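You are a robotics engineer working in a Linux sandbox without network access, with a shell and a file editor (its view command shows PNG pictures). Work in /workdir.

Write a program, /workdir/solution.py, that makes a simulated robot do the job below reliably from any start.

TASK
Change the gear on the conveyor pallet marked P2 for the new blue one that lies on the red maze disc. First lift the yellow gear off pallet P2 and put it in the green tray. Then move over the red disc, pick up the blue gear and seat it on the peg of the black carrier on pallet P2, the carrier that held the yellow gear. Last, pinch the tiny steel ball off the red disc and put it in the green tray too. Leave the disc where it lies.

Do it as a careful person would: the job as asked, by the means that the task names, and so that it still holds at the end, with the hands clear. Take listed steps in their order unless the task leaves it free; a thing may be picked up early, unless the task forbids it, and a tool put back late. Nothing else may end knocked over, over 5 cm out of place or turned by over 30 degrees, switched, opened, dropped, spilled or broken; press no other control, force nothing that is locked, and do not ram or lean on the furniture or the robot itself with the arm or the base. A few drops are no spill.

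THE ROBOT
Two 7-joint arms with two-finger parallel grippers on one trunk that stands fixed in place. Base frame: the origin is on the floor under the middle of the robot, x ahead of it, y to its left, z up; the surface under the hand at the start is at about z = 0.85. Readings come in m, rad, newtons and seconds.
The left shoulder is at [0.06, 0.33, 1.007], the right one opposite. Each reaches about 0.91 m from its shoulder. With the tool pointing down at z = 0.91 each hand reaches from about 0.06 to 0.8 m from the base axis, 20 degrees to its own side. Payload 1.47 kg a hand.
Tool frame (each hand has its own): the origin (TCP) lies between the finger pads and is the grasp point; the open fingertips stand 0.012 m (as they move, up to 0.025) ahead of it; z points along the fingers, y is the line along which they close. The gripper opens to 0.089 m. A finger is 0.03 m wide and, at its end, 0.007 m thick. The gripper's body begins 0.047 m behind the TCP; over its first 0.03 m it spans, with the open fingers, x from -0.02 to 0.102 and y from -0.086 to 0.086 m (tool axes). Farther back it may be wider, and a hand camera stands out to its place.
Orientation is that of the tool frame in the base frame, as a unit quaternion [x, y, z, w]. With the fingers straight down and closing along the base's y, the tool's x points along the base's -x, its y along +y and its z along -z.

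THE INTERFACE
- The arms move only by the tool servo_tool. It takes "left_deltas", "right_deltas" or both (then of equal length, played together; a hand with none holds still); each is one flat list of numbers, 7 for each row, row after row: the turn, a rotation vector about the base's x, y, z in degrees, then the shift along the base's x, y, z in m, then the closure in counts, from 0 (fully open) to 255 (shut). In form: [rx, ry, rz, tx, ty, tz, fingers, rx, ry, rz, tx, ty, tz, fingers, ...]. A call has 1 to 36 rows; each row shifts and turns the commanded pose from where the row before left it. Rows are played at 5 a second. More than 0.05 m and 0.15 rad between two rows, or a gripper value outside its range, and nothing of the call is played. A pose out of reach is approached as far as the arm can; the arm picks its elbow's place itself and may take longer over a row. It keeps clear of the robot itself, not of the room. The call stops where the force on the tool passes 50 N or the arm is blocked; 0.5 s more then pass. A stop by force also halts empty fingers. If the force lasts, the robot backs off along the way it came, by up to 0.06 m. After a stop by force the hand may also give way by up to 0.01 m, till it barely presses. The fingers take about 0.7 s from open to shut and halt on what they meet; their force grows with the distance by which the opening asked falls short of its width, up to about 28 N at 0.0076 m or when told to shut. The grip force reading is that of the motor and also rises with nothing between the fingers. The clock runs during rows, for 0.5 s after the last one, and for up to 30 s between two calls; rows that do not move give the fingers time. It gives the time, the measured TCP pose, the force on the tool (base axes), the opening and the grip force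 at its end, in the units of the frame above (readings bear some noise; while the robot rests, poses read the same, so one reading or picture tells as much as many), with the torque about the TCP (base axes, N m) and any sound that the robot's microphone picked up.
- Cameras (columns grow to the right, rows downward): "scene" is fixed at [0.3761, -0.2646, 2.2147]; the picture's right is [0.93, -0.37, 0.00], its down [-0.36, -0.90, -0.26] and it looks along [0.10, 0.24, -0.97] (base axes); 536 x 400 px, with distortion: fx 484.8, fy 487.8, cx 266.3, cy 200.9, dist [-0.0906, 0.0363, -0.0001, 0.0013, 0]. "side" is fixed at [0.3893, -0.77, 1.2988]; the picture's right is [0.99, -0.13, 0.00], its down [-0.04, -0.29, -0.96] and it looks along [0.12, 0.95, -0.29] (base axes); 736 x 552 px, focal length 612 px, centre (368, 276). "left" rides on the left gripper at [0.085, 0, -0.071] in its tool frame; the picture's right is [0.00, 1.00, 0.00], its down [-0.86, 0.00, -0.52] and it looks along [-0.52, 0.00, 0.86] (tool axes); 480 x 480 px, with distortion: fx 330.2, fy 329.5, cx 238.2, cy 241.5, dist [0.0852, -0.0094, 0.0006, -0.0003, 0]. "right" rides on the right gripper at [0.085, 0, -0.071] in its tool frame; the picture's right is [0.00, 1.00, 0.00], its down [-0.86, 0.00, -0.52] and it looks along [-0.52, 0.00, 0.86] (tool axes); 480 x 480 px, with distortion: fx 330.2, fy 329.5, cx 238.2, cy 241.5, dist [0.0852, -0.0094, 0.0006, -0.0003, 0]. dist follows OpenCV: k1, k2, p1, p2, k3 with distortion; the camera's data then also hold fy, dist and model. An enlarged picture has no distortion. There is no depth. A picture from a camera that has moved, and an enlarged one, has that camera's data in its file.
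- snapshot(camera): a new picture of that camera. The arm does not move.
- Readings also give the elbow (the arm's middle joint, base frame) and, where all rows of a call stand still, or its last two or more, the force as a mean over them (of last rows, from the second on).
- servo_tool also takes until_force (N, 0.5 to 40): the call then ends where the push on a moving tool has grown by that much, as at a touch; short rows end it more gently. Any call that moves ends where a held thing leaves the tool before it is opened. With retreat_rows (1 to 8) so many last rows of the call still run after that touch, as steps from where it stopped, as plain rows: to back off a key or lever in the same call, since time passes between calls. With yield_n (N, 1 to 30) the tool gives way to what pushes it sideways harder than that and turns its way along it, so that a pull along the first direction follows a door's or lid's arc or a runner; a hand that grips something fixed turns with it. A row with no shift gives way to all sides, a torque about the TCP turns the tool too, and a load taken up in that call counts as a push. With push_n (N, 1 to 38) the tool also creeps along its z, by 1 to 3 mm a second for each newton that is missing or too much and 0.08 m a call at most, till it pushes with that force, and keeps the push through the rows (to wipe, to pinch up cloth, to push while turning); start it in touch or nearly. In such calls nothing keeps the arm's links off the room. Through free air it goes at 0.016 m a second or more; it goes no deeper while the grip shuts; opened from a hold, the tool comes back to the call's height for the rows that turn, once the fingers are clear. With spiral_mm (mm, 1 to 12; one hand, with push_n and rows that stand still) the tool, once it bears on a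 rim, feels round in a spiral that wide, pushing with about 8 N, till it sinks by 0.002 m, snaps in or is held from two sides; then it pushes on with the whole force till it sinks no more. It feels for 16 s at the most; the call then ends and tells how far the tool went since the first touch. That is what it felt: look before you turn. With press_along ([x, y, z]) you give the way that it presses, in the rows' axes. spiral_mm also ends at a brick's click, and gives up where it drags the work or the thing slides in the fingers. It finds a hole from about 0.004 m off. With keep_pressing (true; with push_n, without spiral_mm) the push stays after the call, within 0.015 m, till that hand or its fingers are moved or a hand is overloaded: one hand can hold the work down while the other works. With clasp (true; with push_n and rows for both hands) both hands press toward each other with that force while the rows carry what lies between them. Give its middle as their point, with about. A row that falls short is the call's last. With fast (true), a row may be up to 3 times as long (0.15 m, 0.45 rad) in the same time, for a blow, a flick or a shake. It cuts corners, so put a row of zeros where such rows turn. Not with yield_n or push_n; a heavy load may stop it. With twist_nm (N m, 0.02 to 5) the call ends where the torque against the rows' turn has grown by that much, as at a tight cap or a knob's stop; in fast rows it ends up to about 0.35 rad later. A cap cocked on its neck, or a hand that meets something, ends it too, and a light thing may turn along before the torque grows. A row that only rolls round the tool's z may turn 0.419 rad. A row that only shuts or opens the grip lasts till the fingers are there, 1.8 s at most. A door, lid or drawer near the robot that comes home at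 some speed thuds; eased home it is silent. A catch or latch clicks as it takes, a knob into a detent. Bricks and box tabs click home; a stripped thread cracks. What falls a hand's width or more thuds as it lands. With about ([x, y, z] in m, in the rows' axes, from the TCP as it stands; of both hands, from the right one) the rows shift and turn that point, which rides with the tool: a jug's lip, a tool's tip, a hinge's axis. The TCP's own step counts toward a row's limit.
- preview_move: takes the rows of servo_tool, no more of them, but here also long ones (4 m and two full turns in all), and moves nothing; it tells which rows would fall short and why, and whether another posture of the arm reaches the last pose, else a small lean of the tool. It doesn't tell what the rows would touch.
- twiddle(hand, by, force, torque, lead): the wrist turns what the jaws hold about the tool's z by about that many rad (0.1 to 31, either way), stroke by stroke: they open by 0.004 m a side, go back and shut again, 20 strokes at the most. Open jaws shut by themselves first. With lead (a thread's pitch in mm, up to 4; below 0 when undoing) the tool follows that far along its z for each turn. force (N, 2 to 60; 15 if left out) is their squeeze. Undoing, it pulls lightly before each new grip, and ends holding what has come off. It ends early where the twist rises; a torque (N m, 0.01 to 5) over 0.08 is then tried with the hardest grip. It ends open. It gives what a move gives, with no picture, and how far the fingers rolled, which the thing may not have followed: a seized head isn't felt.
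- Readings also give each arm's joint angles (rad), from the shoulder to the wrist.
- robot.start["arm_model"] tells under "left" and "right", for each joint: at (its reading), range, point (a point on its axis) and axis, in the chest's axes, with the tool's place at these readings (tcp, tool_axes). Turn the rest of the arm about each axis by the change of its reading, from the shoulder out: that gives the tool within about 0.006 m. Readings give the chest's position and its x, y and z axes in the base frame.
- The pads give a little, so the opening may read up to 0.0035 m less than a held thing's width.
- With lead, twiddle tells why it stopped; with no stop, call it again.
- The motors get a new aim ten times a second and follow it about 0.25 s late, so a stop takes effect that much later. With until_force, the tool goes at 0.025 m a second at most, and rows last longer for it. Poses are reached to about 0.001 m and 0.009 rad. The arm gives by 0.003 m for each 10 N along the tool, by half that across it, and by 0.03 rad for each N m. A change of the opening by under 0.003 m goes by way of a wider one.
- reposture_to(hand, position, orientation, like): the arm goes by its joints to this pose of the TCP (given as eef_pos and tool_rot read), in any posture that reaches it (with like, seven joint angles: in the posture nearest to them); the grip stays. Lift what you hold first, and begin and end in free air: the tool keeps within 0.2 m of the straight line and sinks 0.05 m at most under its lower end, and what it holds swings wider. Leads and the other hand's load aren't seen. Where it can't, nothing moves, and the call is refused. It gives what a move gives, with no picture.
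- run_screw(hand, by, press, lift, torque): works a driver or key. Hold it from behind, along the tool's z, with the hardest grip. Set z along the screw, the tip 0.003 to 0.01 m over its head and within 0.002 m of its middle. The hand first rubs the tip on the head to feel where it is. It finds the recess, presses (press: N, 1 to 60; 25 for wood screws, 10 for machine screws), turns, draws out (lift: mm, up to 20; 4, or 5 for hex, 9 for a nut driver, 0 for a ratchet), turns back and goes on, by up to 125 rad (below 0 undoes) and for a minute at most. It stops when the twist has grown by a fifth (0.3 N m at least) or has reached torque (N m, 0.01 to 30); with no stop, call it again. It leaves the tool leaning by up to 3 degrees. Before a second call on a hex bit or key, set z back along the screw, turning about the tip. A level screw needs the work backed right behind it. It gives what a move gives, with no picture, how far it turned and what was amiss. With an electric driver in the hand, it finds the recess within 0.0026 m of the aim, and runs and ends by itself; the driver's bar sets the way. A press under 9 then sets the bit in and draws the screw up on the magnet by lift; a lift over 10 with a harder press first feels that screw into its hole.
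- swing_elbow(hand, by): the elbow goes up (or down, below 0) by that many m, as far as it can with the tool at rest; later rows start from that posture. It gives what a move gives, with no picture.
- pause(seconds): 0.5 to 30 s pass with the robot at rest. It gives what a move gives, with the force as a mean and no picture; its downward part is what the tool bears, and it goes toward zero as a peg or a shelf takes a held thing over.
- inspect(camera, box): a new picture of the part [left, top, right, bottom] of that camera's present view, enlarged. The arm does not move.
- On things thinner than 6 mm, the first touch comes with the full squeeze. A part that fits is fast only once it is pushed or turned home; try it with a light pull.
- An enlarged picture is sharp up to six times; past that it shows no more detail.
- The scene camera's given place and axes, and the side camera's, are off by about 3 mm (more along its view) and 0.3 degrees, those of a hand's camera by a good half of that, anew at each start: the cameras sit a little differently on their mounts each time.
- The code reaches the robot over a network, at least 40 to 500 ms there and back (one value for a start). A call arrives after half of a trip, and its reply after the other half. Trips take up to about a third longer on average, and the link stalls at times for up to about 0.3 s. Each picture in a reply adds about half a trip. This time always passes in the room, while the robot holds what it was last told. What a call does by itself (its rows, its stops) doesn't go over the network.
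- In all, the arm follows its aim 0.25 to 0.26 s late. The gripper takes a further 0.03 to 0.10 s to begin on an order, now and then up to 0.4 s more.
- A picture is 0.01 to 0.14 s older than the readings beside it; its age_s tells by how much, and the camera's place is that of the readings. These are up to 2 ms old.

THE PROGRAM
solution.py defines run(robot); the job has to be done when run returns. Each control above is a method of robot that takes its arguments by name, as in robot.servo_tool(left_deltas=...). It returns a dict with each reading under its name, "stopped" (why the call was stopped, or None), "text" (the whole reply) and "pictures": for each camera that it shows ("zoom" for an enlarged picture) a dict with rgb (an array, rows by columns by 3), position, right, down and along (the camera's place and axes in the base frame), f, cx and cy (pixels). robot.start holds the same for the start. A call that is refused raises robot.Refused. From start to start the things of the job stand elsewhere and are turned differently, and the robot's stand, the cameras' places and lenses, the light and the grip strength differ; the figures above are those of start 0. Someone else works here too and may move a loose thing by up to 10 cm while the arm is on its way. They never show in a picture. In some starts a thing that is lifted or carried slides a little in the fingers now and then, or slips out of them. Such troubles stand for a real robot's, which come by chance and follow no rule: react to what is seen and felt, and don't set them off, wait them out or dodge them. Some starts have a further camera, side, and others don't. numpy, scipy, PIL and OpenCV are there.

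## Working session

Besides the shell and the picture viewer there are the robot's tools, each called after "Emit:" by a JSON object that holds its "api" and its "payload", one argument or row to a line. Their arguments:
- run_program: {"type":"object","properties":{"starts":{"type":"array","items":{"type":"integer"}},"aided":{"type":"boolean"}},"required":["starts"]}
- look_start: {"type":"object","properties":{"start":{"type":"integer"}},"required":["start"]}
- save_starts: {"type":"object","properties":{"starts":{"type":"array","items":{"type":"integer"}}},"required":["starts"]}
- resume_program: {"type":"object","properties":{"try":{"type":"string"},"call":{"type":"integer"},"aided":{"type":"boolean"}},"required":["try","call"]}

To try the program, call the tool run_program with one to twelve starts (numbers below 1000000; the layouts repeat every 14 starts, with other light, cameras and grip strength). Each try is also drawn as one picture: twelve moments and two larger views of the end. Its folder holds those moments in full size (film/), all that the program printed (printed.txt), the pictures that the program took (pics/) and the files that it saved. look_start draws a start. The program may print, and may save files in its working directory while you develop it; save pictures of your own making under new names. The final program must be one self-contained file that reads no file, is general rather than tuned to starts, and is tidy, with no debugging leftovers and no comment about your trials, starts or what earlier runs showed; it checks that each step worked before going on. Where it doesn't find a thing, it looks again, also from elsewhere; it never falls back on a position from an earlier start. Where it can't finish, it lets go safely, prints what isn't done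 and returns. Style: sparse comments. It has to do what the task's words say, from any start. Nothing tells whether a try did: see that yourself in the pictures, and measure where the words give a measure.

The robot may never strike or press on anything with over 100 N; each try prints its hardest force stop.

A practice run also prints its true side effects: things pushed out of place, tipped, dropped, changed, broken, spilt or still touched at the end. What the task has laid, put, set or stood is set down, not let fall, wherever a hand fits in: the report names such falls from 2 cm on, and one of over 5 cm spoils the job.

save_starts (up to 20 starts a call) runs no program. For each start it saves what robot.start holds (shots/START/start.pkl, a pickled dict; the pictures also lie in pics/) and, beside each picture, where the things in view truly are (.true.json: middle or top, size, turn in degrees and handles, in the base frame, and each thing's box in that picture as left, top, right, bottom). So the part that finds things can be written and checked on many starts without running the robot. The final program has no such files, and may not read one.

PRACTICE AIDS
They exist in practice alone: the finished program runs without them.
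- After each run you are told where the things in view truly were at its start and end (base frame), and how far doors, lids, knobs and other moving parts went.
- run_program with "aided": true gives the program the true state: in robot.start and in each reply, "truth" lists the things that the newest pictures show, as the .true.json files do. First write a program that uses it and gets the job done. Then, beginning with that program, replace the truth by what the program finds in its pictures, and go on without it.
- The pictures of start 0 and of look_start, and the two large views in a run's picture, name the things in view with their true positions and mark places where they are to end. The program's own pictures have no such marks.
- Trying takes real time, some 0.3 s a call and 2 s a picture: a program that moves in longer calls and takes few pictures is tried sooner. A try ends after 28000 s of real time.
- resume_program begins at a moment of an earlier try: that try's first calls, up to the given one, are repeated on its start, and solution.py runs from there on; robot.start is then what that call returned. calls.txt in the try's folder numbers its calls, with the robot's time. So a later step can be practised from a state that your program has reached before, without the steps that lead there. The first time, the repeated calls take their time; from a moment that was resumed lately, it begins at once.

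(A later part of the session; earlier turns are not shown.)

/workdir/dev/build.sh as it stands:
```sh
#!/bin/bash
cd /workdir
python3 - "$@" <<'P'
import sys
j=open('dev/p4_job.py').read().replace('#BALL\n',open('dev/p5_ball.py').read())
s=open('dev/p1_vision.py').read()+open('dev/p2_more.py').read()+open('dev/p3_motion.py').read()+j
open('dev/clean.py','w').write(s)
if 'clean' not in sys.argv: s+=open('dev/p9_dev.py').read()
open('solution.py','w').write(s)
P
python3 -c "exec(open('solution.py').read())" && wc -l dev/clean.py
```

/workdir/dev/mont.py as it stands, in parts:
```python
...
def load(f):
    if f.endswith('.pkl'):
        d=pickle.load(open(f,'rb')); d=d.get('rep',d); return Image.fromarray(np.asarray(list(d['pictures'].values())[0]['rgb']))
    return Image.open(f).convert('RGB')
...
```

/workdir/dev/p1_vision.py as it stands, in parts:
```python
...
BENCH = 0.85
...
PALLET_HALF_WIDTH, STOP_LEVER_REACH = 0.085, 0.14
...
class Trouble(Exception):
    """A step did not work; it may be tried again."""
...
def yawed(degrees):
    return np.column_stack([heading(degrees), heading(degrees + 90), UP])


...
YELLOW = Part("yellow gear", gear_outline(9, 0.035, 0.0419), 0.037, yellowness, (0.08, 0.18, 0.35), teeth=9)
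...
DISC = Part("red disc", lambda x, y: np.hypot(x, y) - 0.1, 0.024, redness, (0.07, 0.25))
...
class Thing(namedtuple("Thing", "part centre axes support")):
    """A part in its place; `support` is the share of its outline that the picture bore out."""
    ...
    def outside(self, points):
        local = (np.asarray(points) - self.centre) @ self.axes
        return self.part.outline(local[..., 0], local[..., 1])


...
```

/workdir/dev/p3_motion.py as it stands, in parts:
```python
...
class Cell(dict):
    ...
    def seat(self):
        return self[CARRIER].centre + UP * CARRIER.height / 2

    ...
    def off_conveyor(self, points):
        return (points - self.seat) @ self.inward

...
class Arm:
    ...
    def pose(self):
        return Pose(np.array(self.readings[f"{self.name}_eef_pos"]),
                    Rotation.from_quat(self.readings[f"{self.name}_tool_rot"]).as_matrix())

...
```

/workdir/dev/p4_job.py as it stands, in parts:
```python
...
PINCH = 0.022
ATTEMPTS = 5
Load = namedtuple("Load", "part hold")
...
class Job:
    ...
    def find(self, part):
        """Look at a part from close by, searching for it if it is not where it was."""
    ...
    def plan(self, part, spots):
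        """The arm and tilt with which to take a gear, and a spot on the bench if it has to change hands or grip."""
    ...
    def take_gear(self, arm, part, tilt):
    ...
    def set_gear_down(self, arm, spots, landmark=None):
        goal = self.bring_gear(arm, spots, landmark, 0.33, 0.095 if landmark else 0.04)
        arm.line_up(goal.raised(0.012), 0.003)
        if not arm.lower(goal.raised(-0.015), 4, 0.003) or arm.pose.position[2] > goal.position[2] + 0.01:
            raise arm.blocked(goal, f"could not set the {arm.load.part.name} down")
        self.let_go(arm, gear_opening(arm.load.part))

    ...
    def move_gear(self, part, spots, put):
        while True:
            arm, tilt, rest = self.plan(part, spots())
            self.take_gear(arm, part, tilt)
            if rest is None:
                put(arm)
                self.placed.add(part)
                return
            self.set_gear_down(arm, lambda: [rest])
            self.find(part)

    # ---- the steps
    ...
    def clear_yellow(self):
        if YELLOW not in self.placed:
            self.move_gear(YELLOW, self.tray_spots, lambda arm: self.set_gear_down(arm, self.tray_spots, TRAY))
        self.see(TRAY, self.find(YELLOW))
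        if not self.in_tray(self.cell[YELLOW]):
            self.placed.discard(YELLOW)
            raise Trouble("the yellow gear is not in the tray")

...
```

```bash
cd /workdir && cat dev/p3_motion.py; ls runs/011_start4; cat runs/011_start4/printed.txt | head -30
```

```text
# ---------------------------------------------------------------- the cell and the arms

OPEN = 0.089
ROOM_TO_TRAVEL = 0.025
HOVER = 0.055
CAMERA = np.array([0.085, 0.0, -0.071])
SHOULDER = np.array([0.06, 0.33, 1.007])


class Pose(namedtuple("Pose", "position axes")):
    """A frame, or a stack of frames."""

    def raised(self, height):
        return Pose(self.position + np.multiply.outer(height, UP), self.axes)

    def carry(self, points):
        return self.position[..., None, :] + points @ np.swapaxes(self.axes, -1, -2)

    def then(self, inner):
        return Pose(self.position + (self.axes @ inner.position[..., None])[..., 0], self.axes @ inner.axes)

    def inverse(self):
        return Pose(-self.position @ self.axes, self.axes.T)

    def pick(self, index):
        return Pose(self.position[index], self.axes[index])


def stack(poses):
    return Pose(*(np.array(column) for column in zip(*poses)))


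def frame(thing):
    return Pose(thing.centre, thing.axes)


def turn_between(a, b):
    return np.degrees(Rotation.from_matrix(a @ np.swapaxes(b, -1, -2)).magnitude())


def tool_axes(turn, tilt):
    """Fingers down, leaning by `tilt` toward the heading `turn`, which is the camera's side."""
    cos, sin = np.cos(np.radians(tilt)), np.sin(np.radians(tilt))
    return yawed(turn) @ np.array([[cos, 0, sin], [0, -1, 0], [sin, 0, -cos]])


def tool_turn(axes):
    return np.degrees(np.arctan2(axes[..., 0, 1], -axes[..., 1, 1]))


def fingertip(width):
    """How far ahead of the TCP the fingers end at an opening."""
    return np.sqrt(0.055 ** 2 - (width / 2 - 0.009) ** 2) - 0.03


def gripper_hull(width):
    """Points on the gripper's outside, in the tool frame."""
    side = [(0, 0), (0.007, 0), (0.014, 0.01), (0.014, 0.02), (0.015, 0.03), (0.018, 0.04), (0.027, 0.048),
            (0.036, 0.056), (0.045, 0.064), (0.048, 0.075)]
    points = [(x, sign * (width / 2 + out), fingertip(width) - back)
              for out, back in side for sign in (-1, 1) for x in (-0.015, 0, 0.015)]
    for back, near, far, half in ((0.044, -0.025, 0.025, 0.052), (0.062, 0.075, 0.111, 0.02), (0.08, -0.059, -0.03, 0.018),
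                                  (0.08, -0.03, 0.03, 0.052), (0.12, -0.059, 0.111, 0.02), (0.18, -0.05, 0.05, 0.05)):
        points += [(x, y, -back) for x in np.linspace(near, far, 4) for y in np.linspace(-half, half, 1 + int(half * 130))]
    return np.array(points)


def corner_gap(beside, above):
    return box_outline(np.maximum(beside + 1, 0), np.maximum(above + 1, 0), 1, 1)


class Cell(dict):
    """What stands where, by part."""

    @property
    def seat(self):
        return self[CARRIER].centre + UP * CARRIER.height / 2

    @property
    def inward(self):
        """The level direction from the conveyor toward the robot."""
        across = self[CARRIER].axes[:, 1]
        return -across * np.sign(across @ self.seat)

    def off_conveyor(self, points):
        return (points - self.seat) @ self.inward

    def ball_places(self, middle, radius, step):
        """A grid of places where the ball could rest, and how far a pale spot can be trusted at each."""
        x, y = np.mgrid[-radius:radius:step, -radius:radius:step]
        places = np.stack([middle[0] + x, middle[1] + y, np.full_like(x, BENCH + BALL_RADIUS)], -1)
        trust = 1.0 * (self.off_conveyor(places) > STOP_LEVER_REACH)
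        on_disc, in_tray = self[DISC].outside(places) < 0.002, self[TRAY].outside(places) < 0
        places[on_disc, 2], trust[on_disc] = self[DISC].top + BALL_RADIUS, 0.55
        places[in_tray, 2], trust[in_tray] = BENCH + TRAY_FLOOR + BALL_RADIUS, 1.0
        return places, trust * (np.hypot(x, y) < radius)

    def clearance(self, points, without=None):
        """The least distance from each set of points to the things around."""
        z = points[..., 2]
        from_shoulder = np.hypot(points[..., 0] - SHOULDER[0], np.abs(points[..., 1]) - SHOULDER[1])
        gaps = [z - BENCH, corner_gap(from_shoulder - 0.1, z - SHOULDER[2] - 0.1)]
        for part, thing in self.items():
            if part is not without:
                beside = thing.outside(points)
                beside = np.abs(beside + TRAY_WALL / 2) - TRAY_WALL / 2 if part is TRAY else beside
                gaps.append(corner_gap(beside, np.abs((points - thing.centre) @ thing.axes[:, 2]) - part.height / 2))
        if CARRIER in self:
            along, out = (points - self.seat) @ self[CARRIER].axes[:, 0], self.off_conveyor(points)
            above = z - self.seat[2]
            gaps.append(corner_gap(np.hypot(along, out) - PEG_RADIUS, above - PEG_HEIGHT))
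            gaps.append(corner_gap(np.hypot(np.abs(along) - PIN_OFFSET, out) - PIN_RADIUS, above - PIN_HEIGHT))
            gaps.append(corner_gap(out - PALLET_HALF_WIDTH, above + 0.004 - 0.02 * (np.abs(along) > 0.12)))
            gaps.append(np.maximum(corner_gap(out - STOP_LEVER_REACH, above + 0.004), 0.007))
        return np.min(gaps, axis=(0, -1))


class Arm:
    """One arm with its gripper and camera. `load` is the held part, with the tool's pose in its frame."""

    def __init__(self, robot, name, readings, cell):
        self.robot, self.name, self.readings, self.cell = robot, name, readings, cell
        self.side = 1 if name == "left" else -1
        self.shoulder = SHOULDER * [1, self.side, 1]
        self.closure, self.load, self.parked = 0, None, False
        self.fingertip_errors, self.dead_ends = [], []

    @property
    def pose(self):
        return Pose(np.array(self.readings[f"{self.name}_eef_pos"]),
                    Rotation.from_quat(self.readings[f"{self.name}_tool_rot"]).as_matrix())

    @property
    def width(self):
        return self.readings[f"{self.name}_gripper_width"]

    def view_of(self, picture):
        """A picture of this hand's camera, less the mounting error that the fingertips have shown."""
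        one, other = np.median(self.fingertip_errors or [(0.0, 0.0)], axis=0)
        return View(picture, np.multiply(picture["along"], 1.1 * (other - one)) - self.pose.axes[:, 1] * (one + other) / 2)

    def look(self):
        picture = self.robot.snapshot(camera=self.name)["pictures"][self.name]
        if self.width > OPEN - 0.002:
            errors = fingertip_errors(View(picture), *self.pose, self.width)
            if np.isfinite(errors).all():
                self.fingertip_errors.append(errors)
        return self.view_of(picture)

    def look_closely(self, view, target, radius):
        """An enlarged picture of what lies within `radius` of a point of the present view."""
        size = view.rgb.shape[0]
        half = int(np.clip(radius * view.scale(target), size / 12, size / 2))
        x, y = np.clip(view.project(target), half, size - half).astype(int).tolist()
        reply = self.robot.inspect(camera=self.name, box=[x - half, y - half, x + half, y + half])
        return self.view_of(reply["pictures"]["zoom"])

    def bearing(self, position):
        return azimuth((position - self.shoulder).T)

    def strain(self, poses):
        """How awkward tool poses are for the arm; infinite where it cannot take them."""
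        down = poses.axes[..., 2]
        arm = poses.position - 0.247 * down - self.shoulder
        across = arm - down * np.sum(arm * down, -1, keepdims=True)
        wrist = arm - 0.076 * across / np.linalg.norm(across, axis=-1, keepdims=True)
        span = np.linalg.norm(wrist, axis=-1)
        bearing = self.bearing(poses.position)
        roll = wrap(tool_turn(poses.axes) - bearing)
        lean = (down[..., 0] + 1j * down[..., 1]) * np.exp(-1j * np.radians(bearing))
        forearm = np.arccos(np.clip((0.035 + span ** 2) / (0.702 * span), -1, 1)) - np.arcsin(wrist[..., 2] / span)
        bend = 78 - np.degrees(forearm + np.arcsin(lean.real))
        cost = ((np.maximum(span - 0.58, 0) / 0.03) ** 2 + (np.maximum(0.26 - span, 0) / 0.05) ** 2 + (roll / 100) ** 2
                + (lean.imag / 0.3) ** 2 + (np.maximum(20 - bend, 0) / 12) ** 2)
        return np.where((span > 0.636) | (span < 0.17) | (np.abs(roll) > 150), np.inf, cost)

    def rate(self, poses, hull, without=None, lift=True):
        """The cost of each pose: strain, also where the hand lifts off it, and nearness of the hull to things."""
        cost = self.strain(poses)
        if lift:
            height = np.clip(BENCH + CONVEYOR_ABOVE_BENCH - poses.position[:, 2], HOVER, 0.1)
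            cost = np.maximum(cost, self.strain(poses.raised(height)))
        for pose in self.dead_ends:
            cost += 3 * (np.linalg.norm(poses.position - pose.position, axis=1) < 0.04) * (turn_between(poses.axes, pose.axes) < 15)
        possible = np.isfinite(cost)
        if possible.any():
            gap = self.cell.clearance(poses.pick(possible).carry(hull), without)
            cost[possible] += np.where(gap < 0.003, np.inf, (np.maximum(0.013 - gap, 0) / 0.004) ** 2)
        return cost

    def choose(self, poses, hull, without=None, like=None):
        """The best of some poses; `like` is one to keep to unless another is clearly better."""
        cost = self.rate(poses, hull, without)
        if like is not None:
            cost += np.minimum(turn_between(poses.axes, like.axes) / 8, 3)
            cost += np.minimum(np.linalg.norm(poses.position - like.position, axis=1) / 0.008, 3)
        if not np.isfinite(cost.min()):
            raise Trouble(f"the {self.name} hand has no way in")
        return poses.pick(cost.argmin())

    def hull(self):
        points = gripper_hull(self.width)
        if self.load and self.load.part.teeth:
            points = np.vstack([points, self.load.hold.inverse().carry(self.load.part.rims[:, ::9].reshape(-1, 3))])
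        return points

    def play(self, poses, **options):
        """Run through tool poses, one a row; tells why the arm stopped early, if it did."""
        rows, last = [], self.pose
        for pose in poses:
            turn = Rotation.from_matrix(pose.axes @ last.axes.T).as_rotvec(degrees=True)
            rows.append([*turn, *(pose.position - last.position), self.closure])
            last = pose
        for first in range(0, len(rows), 36):
            deltas = {f"{self.name}_deltas": np.ravel(rows[first:first + 36]).tolist()}
            self.readings.update(self.robot.servo_tool(**deltas, **options))
            if self.readings["stopped"]:
                break
        return self.readings["stopped"]

    def path(self, start, goal, step):
        """Poses from start to goal that swing round the shoulder and unwind the wrist."""
        ends = []
        for pose in (start, goal):
            bearing, turn = self.bearing(pose.position), tool_turn(pose.axes)
            roll = wrap(turn - bearing)
            if abs(roll) > 150:
                joint = self.side * np.degrees(self.readings[f"{self.name}_joint angles"][6])
                roll = joint + wrap(roll - joint)
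            ends.append([bearing, apart(pose.position, self.shoulder), pose.position[2], bearing + roll,
                         *Rotation.from_matrix(yawed(-turn) @ pose.axes @ tool_axes(0, 0).T).as_rotvec()])
        swing, out, rise, turn, *lean = np.diff(ends, axis=0)[0]
        length = np.linalg.norm([np.radians(swing) * max(ends[0][1], ends[1][1]), out, rise])
        count = int(max(length / step, np.hypot(turn, np.degrees(np.linalg.norm(lean))) / 7.5)) + 1
        return [Pose(self.shoulder * [1, 1, 0] + radius * heading(bearing) + z * UP,
                     yawed(turn) @ Rotation.from_rotvec(lean).as_matrix() @ tool_axes(0, 0))
                for bearing, radius, z, turn, *lean in np.linspace(*ends, count + 1)[1:]]

    def follow(self, poses):
        stopped = self.play(poses)
        self.check_load()
        if stopped:
            raise Trouble(f"the {self.name} arm was stopped: {stopped}")

    def travel(self, goal):
        """Go to a pose by the lowest way that clears everything."""
        hull, step = self.hull(), 0.025 if self.load else 0.04

        def clear_above(pose):
            heights = np.arange(0, 0.25, 0.005)
            gaps = self.cell.clearance(pose.carry(hull) + heights[:, None, None] * UP)
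            return pose.raised(heights[np.argmax(gaps >= ROOM_TO_TRAVEL)])

        start = self.pose
        leave, arrive = clear_above(start), clear_above(goal)
        heights = leave.position[2], arrive.position[2]
        for level in min(heights) + np.arange(0, 0.3, 0.02):
            high = [pose.raised(max(0, level - z)) for pose, z in zip((leave, arrive), heights)]
            if self.cell.clearance(stack(self.path(*high, 0.01)).carry(hull)).min() > 0.8 * ROOM_TO_TRAVEL:
                break
        self.parked = False
        corners = [start] + [high[0]] * bool(high[0].position[2] > start.position[2])
        corners += [high[1]] * bool(high[1].position[2] > goal.position[2]) + [goal]
        self.follow([pose for a, b in zip(corners, corners[1:]) for pose in self.path(a, b, step) + [b]])
        self.check_arrival(goal)

    def check_arrival(self, goal):
        if np.linalg.norm(self.pose.position - goal.position) > 0.01:
            raise self.blocked(goal, "fell short")

    def blocked(self, goal, reason):
        """Note a pose that could not be taken, so that the next try goes another way."""
        self.dead_ends.append(goal)
        return Trouble(f"the {self.name} hand {reason}")

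    def settle(self, goal, tolerance):
        """Correct a small error until the hand stands over the goal."""
        for _ in range(3):
            if apart(self.pose.position, goal.position) > tolerance:
                self.follow(self.path(self.pose, goal, 0.01))

    def lower(self, goal, force, step=0.004):
        """Go down toward a pose until something is touched; tells whether that happened."""
        touched = self.play(self.path(self.pose, goal, step), until_force=force)
        self.check_load()
        if not touched:
            self.check_arrival(goal)
        return bool(touched)

    def line_up(self, goal, tolerance=0.0012):
        """Come down to a pose in two stages, so that the second makes up for the first one's drift."""
        for stage in (goal.raised(0.012), goal):
            if self.pose.position[2] > stage.position[2] + 0.003 and self.lower(stage, 6):
                raise self.blocked(goal, "met something on its way down")
        self.settle(goal, tolerance)

    def rise(self, height):
        """Go straight up, gently, and stop where something holds the hand back."""
        goal = self.pose.raised(height)
        caught = self.play(self.path(self.pose, goal, 0.005), until_force=20)
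        self.check_load()
        if caught:
            raise Trouble(f"the {self.name} hand was held back")

    def set_fingers(self, width):
        closure = round(np.interp(width, [0, 0.006, 0.019, 0.037, 0.054, 0.072, OPEN], [255, 240, 200, 150, 100, 50, 0]))
        if closure != self.closure:
            self.closure = closure
            self.play([self.pose])

    def check_load(self):
        if self.load and self.width < 0.4 * self.load.part.radius:
            part, self.load = self.load.part, None
            raise Trouble(f"the {part.name} slipped out of the {self.name} hand")

    def park(self):
        if not self.parked:
            self.travel(Pose(self.shoulder + [0.14, 0.25 * self.side, 0.2], tool_axes(60 * self.side, 0)))
            self.parked = True
calls.txt
film
film.png
log.txt
p01.pkl
p02.pkl
p03.pkl
p04.pkl
pics
printed.txt
solution.py
Setback: the yellow gear slipped out of the right hand
ambda arm: self.set_gear_down(arm, self.tray_spots, TRAY))
    ~~~~~~~~~~~~~~^^^^^^^^^^^^^^^^^^^^^^^^^^^^^^^^^^^^^^^^^^^^^^^^^^^^^^^^^^^^^^^^^^^^^^^^^^^^^^^^^^^^^
  File "solution.py", line 990, in move_gear
    arm, tilt, rest = self.plan(part, spots())
                      ~~~~~~~~~^^^^^^^^^^^^^^^
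  File "solution.py", line 1206, in g
    t0 = _tm.process_time(); r = f(self, *a, **k); after(self, r, _tm.process_time() - t0, *a); return r
                                 ~^^^^^^^^^^^^^^^
  File "solution.py", line 877, in plan
    first, last = taking(frame(self.cell[part])), leaving(spots)
                               ~~~~~~~~~^^^^^^
KeyError: <<run_path>.Part object at 0x7f66eb69be00>

end 41.8 pictures 4
```

View /workdir/runs/011_start4/film.png

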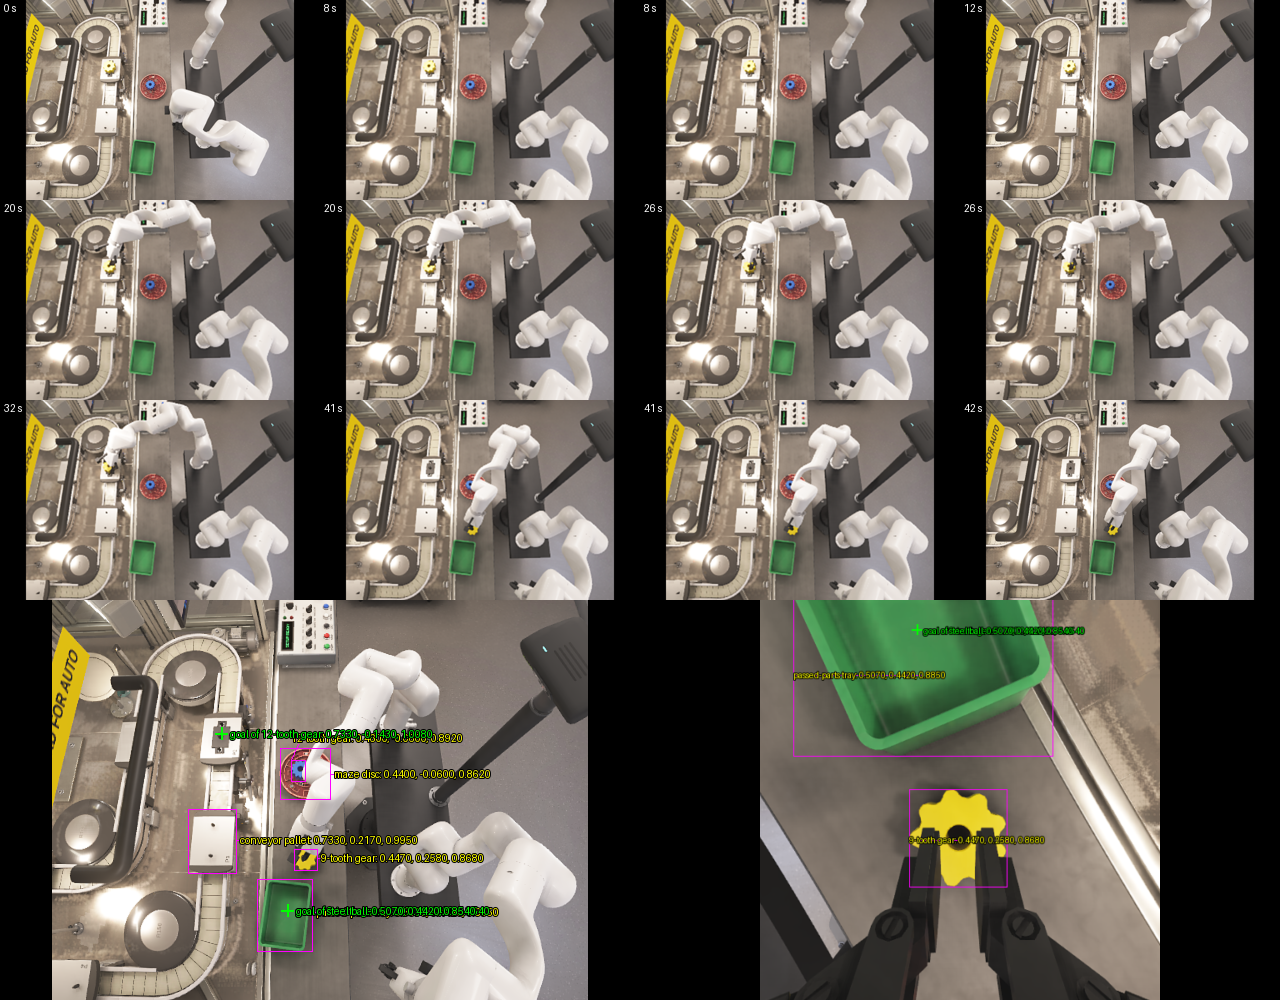

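```bash
cd /workdir && cat runs/011_start4/calls.txt | cut -c1-200; ls runs; sed 's/ j \[[^]]*\]//' runs/011_start7/log.txt | cut -c1-170 | head -70
```

```text
1 7.8 s servo_tool
2 11.9 s servo_tool
3 12.1 s snapshot
4 19.7 s servo_tool
5 20.0 s snapshot
6 24.2 s servo_tool
7 24.4 s snapshot
8 26.0 s servo_tool
9 27.4 s servo_tool
10 27.6 s snapshot
11 30.4 s servo_tool
12 32.0 s servo_tool
13 34.1 s servo_tool
14 40.7 s servo_tool
15 41.8 s servo_tool
002_start3
003_start3
004_start0
005_start0
007_start0
008_start0
008_start3
008_start8
009_start1
009_start2
009_start3
009_start4
009_start5
009_start6
010_start10
010_start2
010_start6
010_start9
011_start11
011_start12
011_start4
011_start7
   #1 t7.2 l 33r [0.199, 0.5771, 1.2029] az60 tilt0 err [-1.0, -2.9, -4.1] w 0.0889 F [0.3, 0.2, -0.1] 
   #2 t14.5 r 33r [0.2004, -0.5794, 1.2076] az-60 tilt0 err [0.4, 0.6, 0.6] w 0.0888 F [0.1, -0.6, 0.2] 
   #3 picture 1 snapshot scene 
 see yellow gear True [0.778, -0.136, 1.028] err [-4.7, 7.6, 2.5] yaw 79 lean 0.0 sup 0.30 0.6s
 see blue gear True [0.518, -0.061, 0.893] err [7.8, -1.5, 0.5] yaw 121 lean 0.0 sup 0.67 0.2s
 see green tray True [0.427, 0.346, 0.885] err [2.7, 1.3, 0.0] yaw 83 lean 0.0 sup 0.44 0.1s
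 see red disc True [0.495, -0.059, 0.862] err [4.8, 1.3, 0.0] yaw -177 lean 0.0 sup 0.61 0.1s
   #4 t21.6 r 26r [0.7155, -0.15, 1.1363] az15 tilt36 err [-3.5, 2.4, -1.9] w 0.0888 F [-0.1, -0.7, 0.4] 
   #5 picture 2 snapshot right 
 see yellow gear True [0.782, -0.144, 1.027] err [-1.3, 0.5, 0.6] yaw 87 lean 0.0 sup 0.91 0.2s
PLAN yellow gear right 30 [0.53489163 0.16125067 0.8685    ] 1.7s
   #6 t25.3 r 4r [0.7812, -0.1446, 1.0934] az37 tilt30 err [-0.5, -1.1, 0.7] w 0.0888 F [-0.2, 0.4, -0.4] 
   #7 picture 3 snapshot right 
 see yellow gear True [0.781, -0.144, 1.026] err [-1.5, 0.3, -0.2] yaw 87 lean 0.0 sup 0.97 0.2s
   #8 t26.9 r 3r [0.7838, -0.1438, 1.0843] az37 tilt30 err [2.3, -0.1, 1.4] w 0.0888 F [-0.3, 0.6, 0.2] {'until_force': 6}
   #9 t28.3 r 4r [0.782, -0.1444, 1.0708] az37 tilt30 err [0.5, -0.7, -0.1] w 0.0888 F [-0.3, 0.2, 0.5] {'until_force': 6}
   #10 picture 4 snapshot right 
 see yellow gear True [0.781, -0.144, 1.026] err [-1.6, 0.1, 0.1] yaw 87 lean 0.0 sup 0.97 0.3s
   #11 t31.1 r 9r [0.7826, -0.1438, 1.0386] az37 tilt30 err [1.2, 0.1, 1.4] w 0.0888 F [0.7, 0.0, -0.3] {'until_force': 6}
   #12 t32.7 r 1r [0.7827, -0.1441, 1.0385] az37 tilt30 err [0.1, -0.3, -0.1] w 0.082 F [-0.5, -0.3, -0.7] 
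      truth 9-tooth gear [0.782, -0.144, 1.056] tilt 0
   #13 t34.7 r 7r [0.7812, -0.1439, 1.0676] az37 tilt30 err [-1.5, 0.2, -0.9] w 0.082 F [-0.6, -0.2, -1.0] {'until_force': 20}
      truth 9-tooth gear [0.536, 0.162, 0.911] tilt 0
   #14 t41.0 r 28r [0.5356, 0.1621, 0.9227] az50 tilt30 err [-0.6, 0.7, 1.8] w 0.082 F [0.3, 0.4, -1.4] 
   #15 picture 5 snapshot right 
 load [0.535, 0.161, 0.91] err [-1.2, -0.7, -0.7] hold [-7.3, -0.0, 10.2] tilt 30.1 cam [1.8, -2.0]
      truth 9-tooth gear [0.537, 0.162, 0.891] tilt 0
   #16 t43.1 r 5r [0.5364, 0.1626, 0.9028] az50 tilt30 err [0.7, 0.5, -2.1] w 0.082 F [0.1, 0.5, -0.2] {'until_force': 6}
      truth 9-tooth gear [0.537, 0.161, 0.88] tilt 0
   #17 t44.3 r 3r [0.536, 0.1618, 0.8923] az51 tilt30 err [0.3, -0.3, -0.6] w 0.082 F [-0.1, 0.1, -0.7] {'until_force': 6}
      truth 9-tooth gear [0.537, 0.162, 0.869] tilt 0
   #18 t46.4 r 9r [0.5366, 0.1619, 0.8807] az50 tilt30 err [0.9, -0.2, 14.8] w 0.082 F [-0.4, -0.1, 0.3] {'until_force': 4} stopped:stopped in row 7 (right hand): the for
   #19 t47.4 r 1r [0.5356, 0.1607, 0.8807] az50 tilt30 err [-1.0, -1.2, 0.0] w 0.0888 F [-0.2, -0.1, 0.3] 
   #20 t49.6 r 8r [0.5357, 0.1614, 0.9172] az50 tilt30 err [0.1, 0.7, -0.5] w 0.0888 F [1.0, 0.3, 0.3] {'until_force': 20}
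   #21 t51.3 r 5r [0.5055, 0.1263, 0.9838] az46 tilt28 err [1.4, -2.0, -1.6] w 0.0888 F [0.6, 0.0, -0.4] 
   #22 picture 6 snapshot right 
 see yellow gear True [0.535, 0.161, 0.868] err [-1.6, -0.2, 0.1] yaw 140 lean 0.0 sup 1.00 0.1s
PLAN yellow gear left 12 None 0.6s
   #23 t59.6 r 33r [0.1986, -0.5798, 1.2093] az-60 tilt0 err [-1.4, 0.2, 2.3] w 0.0888 F [0.3, -0.2, 0.2] 
   #24 t64.8 l 23r [0.5344, 0.1622, 0.9308] az-30 tilt12 err [-1.0, 1.4, -0.6] w 0.0889 F [-0.3, 0.4, 1.0] 
   #25 picture 7 snapshot left 
 see yellow gear True [0.538, 0.161, 0.869] err [0.8, -0.1, 1.1] yaw 140 lean 0.0 sup 0.93 0.3s
   #26 t66.5 l 3r [0.5397, 0.1598, 0.9231] az-30 tilt12 err [1.9, -1.1, -0.3] w 0.0889 F [0.2, 0.0, 0.0] {'until_force': 6}
   #27 t67.7 l 3r [0.5373, 0.1603, 0.9117] az-29 tilt12 err [-0.5, -0.6, 0.3] w 0.0889 F [0.0, 0.0, -0.6] {'until_force': 6}
   #28 picture 8 snapshot left 
 see yellow gear True [0.538, 0.161, 0.869] err [0.6, -0.1, 1.2] yaw -180 lean 0.0 sup 0.88 0.2s
   #29 t70.5 l 9r [0.5381, 0.1609, 0.8782] az-30 tilt12 err [0.5, 0.0, 0.7] w 0.0889 F [-0.1, -0.5, 0.2] {'until_force': 6}
   #30 t72.1 l 1r [0.538, 0.161, 0.8783] az-30 tilt12 err [-0.1, 0.1, 0.1] w 0.0826 F [-0.5, 0.1, -0.6] 
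      truth 9-tooth gear [0.536, 0.163, 0.898] tilt 0
   #31 t74.1 l 7r [0.5373, 0.1626, 0.9076] az-30 tilt12 err [-0.7, 1.6, -0.7] w 0.0826 F [-0.5, -0.5, 0.0] {'until_force': 20}
      truth 9-tooth gear [0.358, 0.356, 1.12] tilt 0
   #32 t78.4 l 18r [0.359, 0.3564, 1.13] az-10 tilt12 err [-1.0, -0.5, 1.9] w 0.0826 F [0.0, 0.1, -0.9] 
   #33 picture 9 snapshot left 
 load [0.358, 0.356, 1.12] err [0.2, -0.3, 0.4] hold [-2.7, 0.8, 9.3] tilt 11.8 cam [-0.6, -0.0]
 see green tray True [0.425, 0.345, 0.885] err [0.8, -0.4, 0.0] yaw 83 lean 0.0 sup 0.96 0.1s
      truth 9-tooth gear [0.435, 0.342, 0.968] tilt 0
   #34 t81.4 l 8r [0.4355, 0.3433, 0.9778] az20 tilt12 err [0.4, -1.0, 0.7] w 0.0826 F [-0.1, -0.1, 0.2] 
   #35 picture 10 snapshot left 
 load [0.434, 0.342, 0.968] err [0.4, 0.3, 0.4] hold [-3.3, 0.6, 8.9] tilt 11.8 cam [-0.6, -0.0]
 see green tray True [0.424, 0.345, 0.885] err [0.4, 0.4, 0.0] yaw 83 lean 0.0 sup 0.47 0.2s
      truth 9-tooth gear [0.434, 0.345, 0.894] tilt 0
   #36 t86.3 l 18r [0.4354, 0.3459, 0.9042] az20 tilt12 err [-0.5, 1.7, -1.7] w 0.0826 F [-0.7, 0.2, -0.3] {'until_force': 6}
      truth 9-tooth gear [0.435, 0.343, 0.884] tilt 0
   #37 t87.6 l 3r [0.4365, 0.344, 0.8941] az20 tilt12 err [0.6, -0.2, 0.2] w 0.0826 F [-0.1, -0.7, -0.2] {'until_force': 6}
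      truth 9-tooth gear [0.435, 0.343, 0.873] tilt 0
   #38 t89.5 l 10r [0.4363, 0.3436, 0.8828] az20 tilt12 err [0.4, -0.6, 15.9] w 0.0826 F [0.9, 0.1, 0.8] {'until_force': 4} stopped:stopped in row 6 (left hand): the forc
   #39 t90.6 l 1r [0.4362, 0.3436, 0.8827] az20 tilt12 err [-0.1, 0.0, -0.1] w 0.0889 F [0.9, 0.2, -0.3] 
   #40 t92.8 l 8r [0.4376, 0.3433, 0.92] az20 tilt12 err [1.4, -0.3, 0.3] w 0.0889 F [-0.1, -0.2, 0.2] {'until_force': 20}
   #41 t94.7 l 6r [0.4046, 0.3428, 0.9926] az2 tilt20 err [-1.8, 1.1, -3.1] w 0.0889 F [0.3, 0.3, -0.6] 
   #42 picture 11 snapshot left 
```

```bash
cd /workdir && sed 's/ j \[[^]]*\]//' runs/009_start4/log.txt | cut -c1-170 | sed -n 14,40p; python3 - <<'P'
import pickle
d=pickle.load(open('runs/011_start4/p04.pkl','rb'))
for k,v in d['T'].items(): print(k,v)
P
```

```text
9-tooth gear {'name': '9-tooth gear', 'centre': [0.733, -0.144, 1.026], 'size': [0.083, 0.084, 0.037], 'yaw': -73.0, 'tilt': 0, 'foot_top_z': [1.008, 1.045]}
good tray {'name': 'good tray', 'top': [0.507, 0.442, 0.854], 'size': [0.192, 0.132], 'yaw': 83.0}
12-tooth gear {'name': '12-tooth gear', 'centre': [0.46, -0.06, 0.892], 'size': [0.068, 0.068, 0.037], 'yaw': -90.0, 'tilt': 0, 'foot_top_z': [0.874, 0.911]}
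carrier {'name': 'carrier', 'top': [0.732, -0.143, 1.008], 'size': [0.08, 0.06], 'yaw': -90.0}
steel ball {'name': 'steel ball', 'centre': [0.382, -0.022, 0.878], 'size': [0.008, 0.008, 0.008], 'yaw': 20.0, 'tilt': 0, 'foot_top_z': [0.874, 0.882]}
mode switch {'name': 'mode switch', 'centre': [0.428, -0.612, 0.924], 'handles': [[0.428, -0.612, 0.93]], 'moves': 'turns', 'axis': [0.0, 0.0, -1.0], 'pivot': [0.428, -0.612, 0.912], 'now': 0.0, 'shut_open': [0.0, 90.0]}
start button {'name': 'start button', 'centre': [0.352, -0.607, 0.918], 'handles': [[0.352, -0.607, 0.924]], 'moves': 'slides', 'axis': [0.0, 0.0, -1.0], 'now': -0.0, 'shut_open': [0.0, 0.004]}
loading stop switch {'name': 'loading stop switch', 'centre': [0.428, -0.678, 0.924], 'handles': [[0.428, -0.678, 0.93]], 'moves': 'turns', 'axis': [0.0, 0.0, -1.0], 'pivot': [0.428, -0.678, 0.912], 'now': 0.0, 'shut_open': [0.0, 90.0]}
stop button {'name': 'stop button', 'centre': [0.352, -0.663, 0.918], 'handles': [[0.352, -0.663, 0.924]], 'moves': 'slides', 'axis': [0.0, 0.0, -1.0], 'now': -0.0, 'shut_open': [0.0, 0.004]}
jog button {'name': 'jog button', 'centre': [0.352, -0.719, 0.918], 'handles': [[0.352, -0.719, 0.924]], 'moves': 'slides', 'axis': [0.0, 0.0, -1.0], 'now': -0.0, 'shut_open': [0.0, 0.004]}
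inspection stop switch {'name': 'inspection stop switch', 'centre': [0.428, -0.744, 0.924], 'handles': [[0.428, -0.744, 0.93]], 'moves': 'turns', 'axis': [0.0, 0.0, -1.0], 'pivot': [0.428, -0.744, 0.912], 'now': 0.0, 'shut_open': [0.0, 90.0]}
check button {'name': 'check button', 'centre': [0.352, -0.775, 0.918], 'handles': [[0.352, -0.775, 0.924]], 'moves': 'slides', 'axis': [0.0, 0.0, -1.0], 'now': -0.0, 'shut_open': [0.0, 0.004]}
ring light switch {'name': 'ring light switch', 'centre': [0.428, -0.81, 0.924], 'handles': [[0.428, -0.81, 0.93]], 'moves': 'turns', 'axis': [0.0, 0.0, -1.0], 'pivot': [0.428, -0.81, 0.912], 'now': 0.0, 'shut_open': [0.0, 90.0]}
passed-parts tray {'name': 'passed-parts tray', 'centre': [0.507, 0.442, 0.885], 'size': [0.2, 0.14, 0.07], 'yaw': 83.0, 'tilt': 0, 'foot_top_z': [0.85, 0.92]}
reset button {'name': 'reset button', 'centre': [0.352, -0.831, 0.918], 'handles': [[0.352, -0.831, 0.924]], 'moves': 'slides', 'axis': [0.0, 0.0, -1.0], 'now': -0.0, 'shut_open': [0.0, 0.004]}
gear carrier {'name': 'gear carrier', 'centre': [0.732, -0.143, 1.015], 'size': [0.126, 0.06, 0.025], 'yaw': -90.0, 'tilt': 0, 'foot_top_z': [1.003, 1.028]}
conveyor pallet {'name': 'conveyor pallet', 'centre': [0.733, 0.217, 0.995], 'size': [0.202, 0.135, 0.058], 'yaw': -90.0, 'tilt': 0, 'foot_top_z': [0.966, 1.024]}
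inspection stop finger {'name': 'inspection stop finger', 'centre': [0.707, -0.23, 0.983], 'moves': 'slides', 'axis': [-1.0, 0.0, 0.0], 'now': -0.0, 'shut_open': [0.0, 0.042]}
right bend wheel {'name': 'right bend wheel', 'centre': [0.885, -0.435, 0.974], 'moves': 'turns', 'axis': [0.0, 0.0, 1.0], 'pivot': [0.885, -0.435, 0.97], 'now': 0.0, 'shut_open': [0.0, 360.0]}
maze disc {'name': 'maze disc', 'centre': [0.44, -0.06, 0.862], 'size': [0.2, 0.2, 0.024], 'yaw': -90.0, 'tilt': 0, 'foot_top_z': [0.85, 0.874]}
```

```bash
cd /workdir && python3 - <<'P'
import re
def sub(path, old, new, n=1):
    s=open(path).read(); assert s.count(old)>=1, (path, old); assert n!=1 or s.count(old)==1, (path, old, s.count(old))
    open(path,'w').write(s.replace(old,new))
m='dev/p3_motion.py'; j='dev/p4_job.py'; b='dev/p5_ball.py'
sub(m, '''    def ball_places(self, middle, radius, step):''', '''    def note_fall(self, part, point):
        """Expect a thing that fell from a point on whatever lies below."""
        if self.off_conveyor(point) < PALLET_HALF_WIDTH:
            ground = self.seat[2]
        else:
            ground = self[DISC].top if self[DISC].outside(point) < 0 else BENCH
        self[part] = Thing(part, np.array([*point[:2], ground + part.height / 2]), yawed(0), 0)

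    def ball_places(self, middle, radius, step):''')
sub(m, '''            part, self.load = self.load.part, None
''', '''            part, self.load = self.load.part, None
            self.cell.note_fall(part, self.pose.position)
''')
sub(j, '''        while True:
            arm, tilt, rest = self.plan(part, spots())
            self.take_gear(arm, part, tilt)
            if rest is None:
                put(arm)
                self.placed.add(part)
                return
            self.set_gear_down(arm, lambda: [rest])
            self.find(part)
''', '''        for _ in range(3):
            arm, tilt, rest = self.plan(part, spots())
            self.take_gear(arm, part, tilt)
            if rest is None:
                put(arm)
                self.placed.add(part)
                return
            self.set_gear_down(arm, lambda: [rest])
            self.find(part)
        raise Trouble(f"the {part.name} gets no nearer to its place")
''')
sub(j, '''        if YELLOW not in self.placed:
''', '''        if YELLOW not in self.placed:
            self.find(YELLOW)
''')
sub(j, 'ATTEMPTS = 5', 'ATTEMPTS = 8')
P
dev/build.sh
```

```text
1171 dev/clean.py
```

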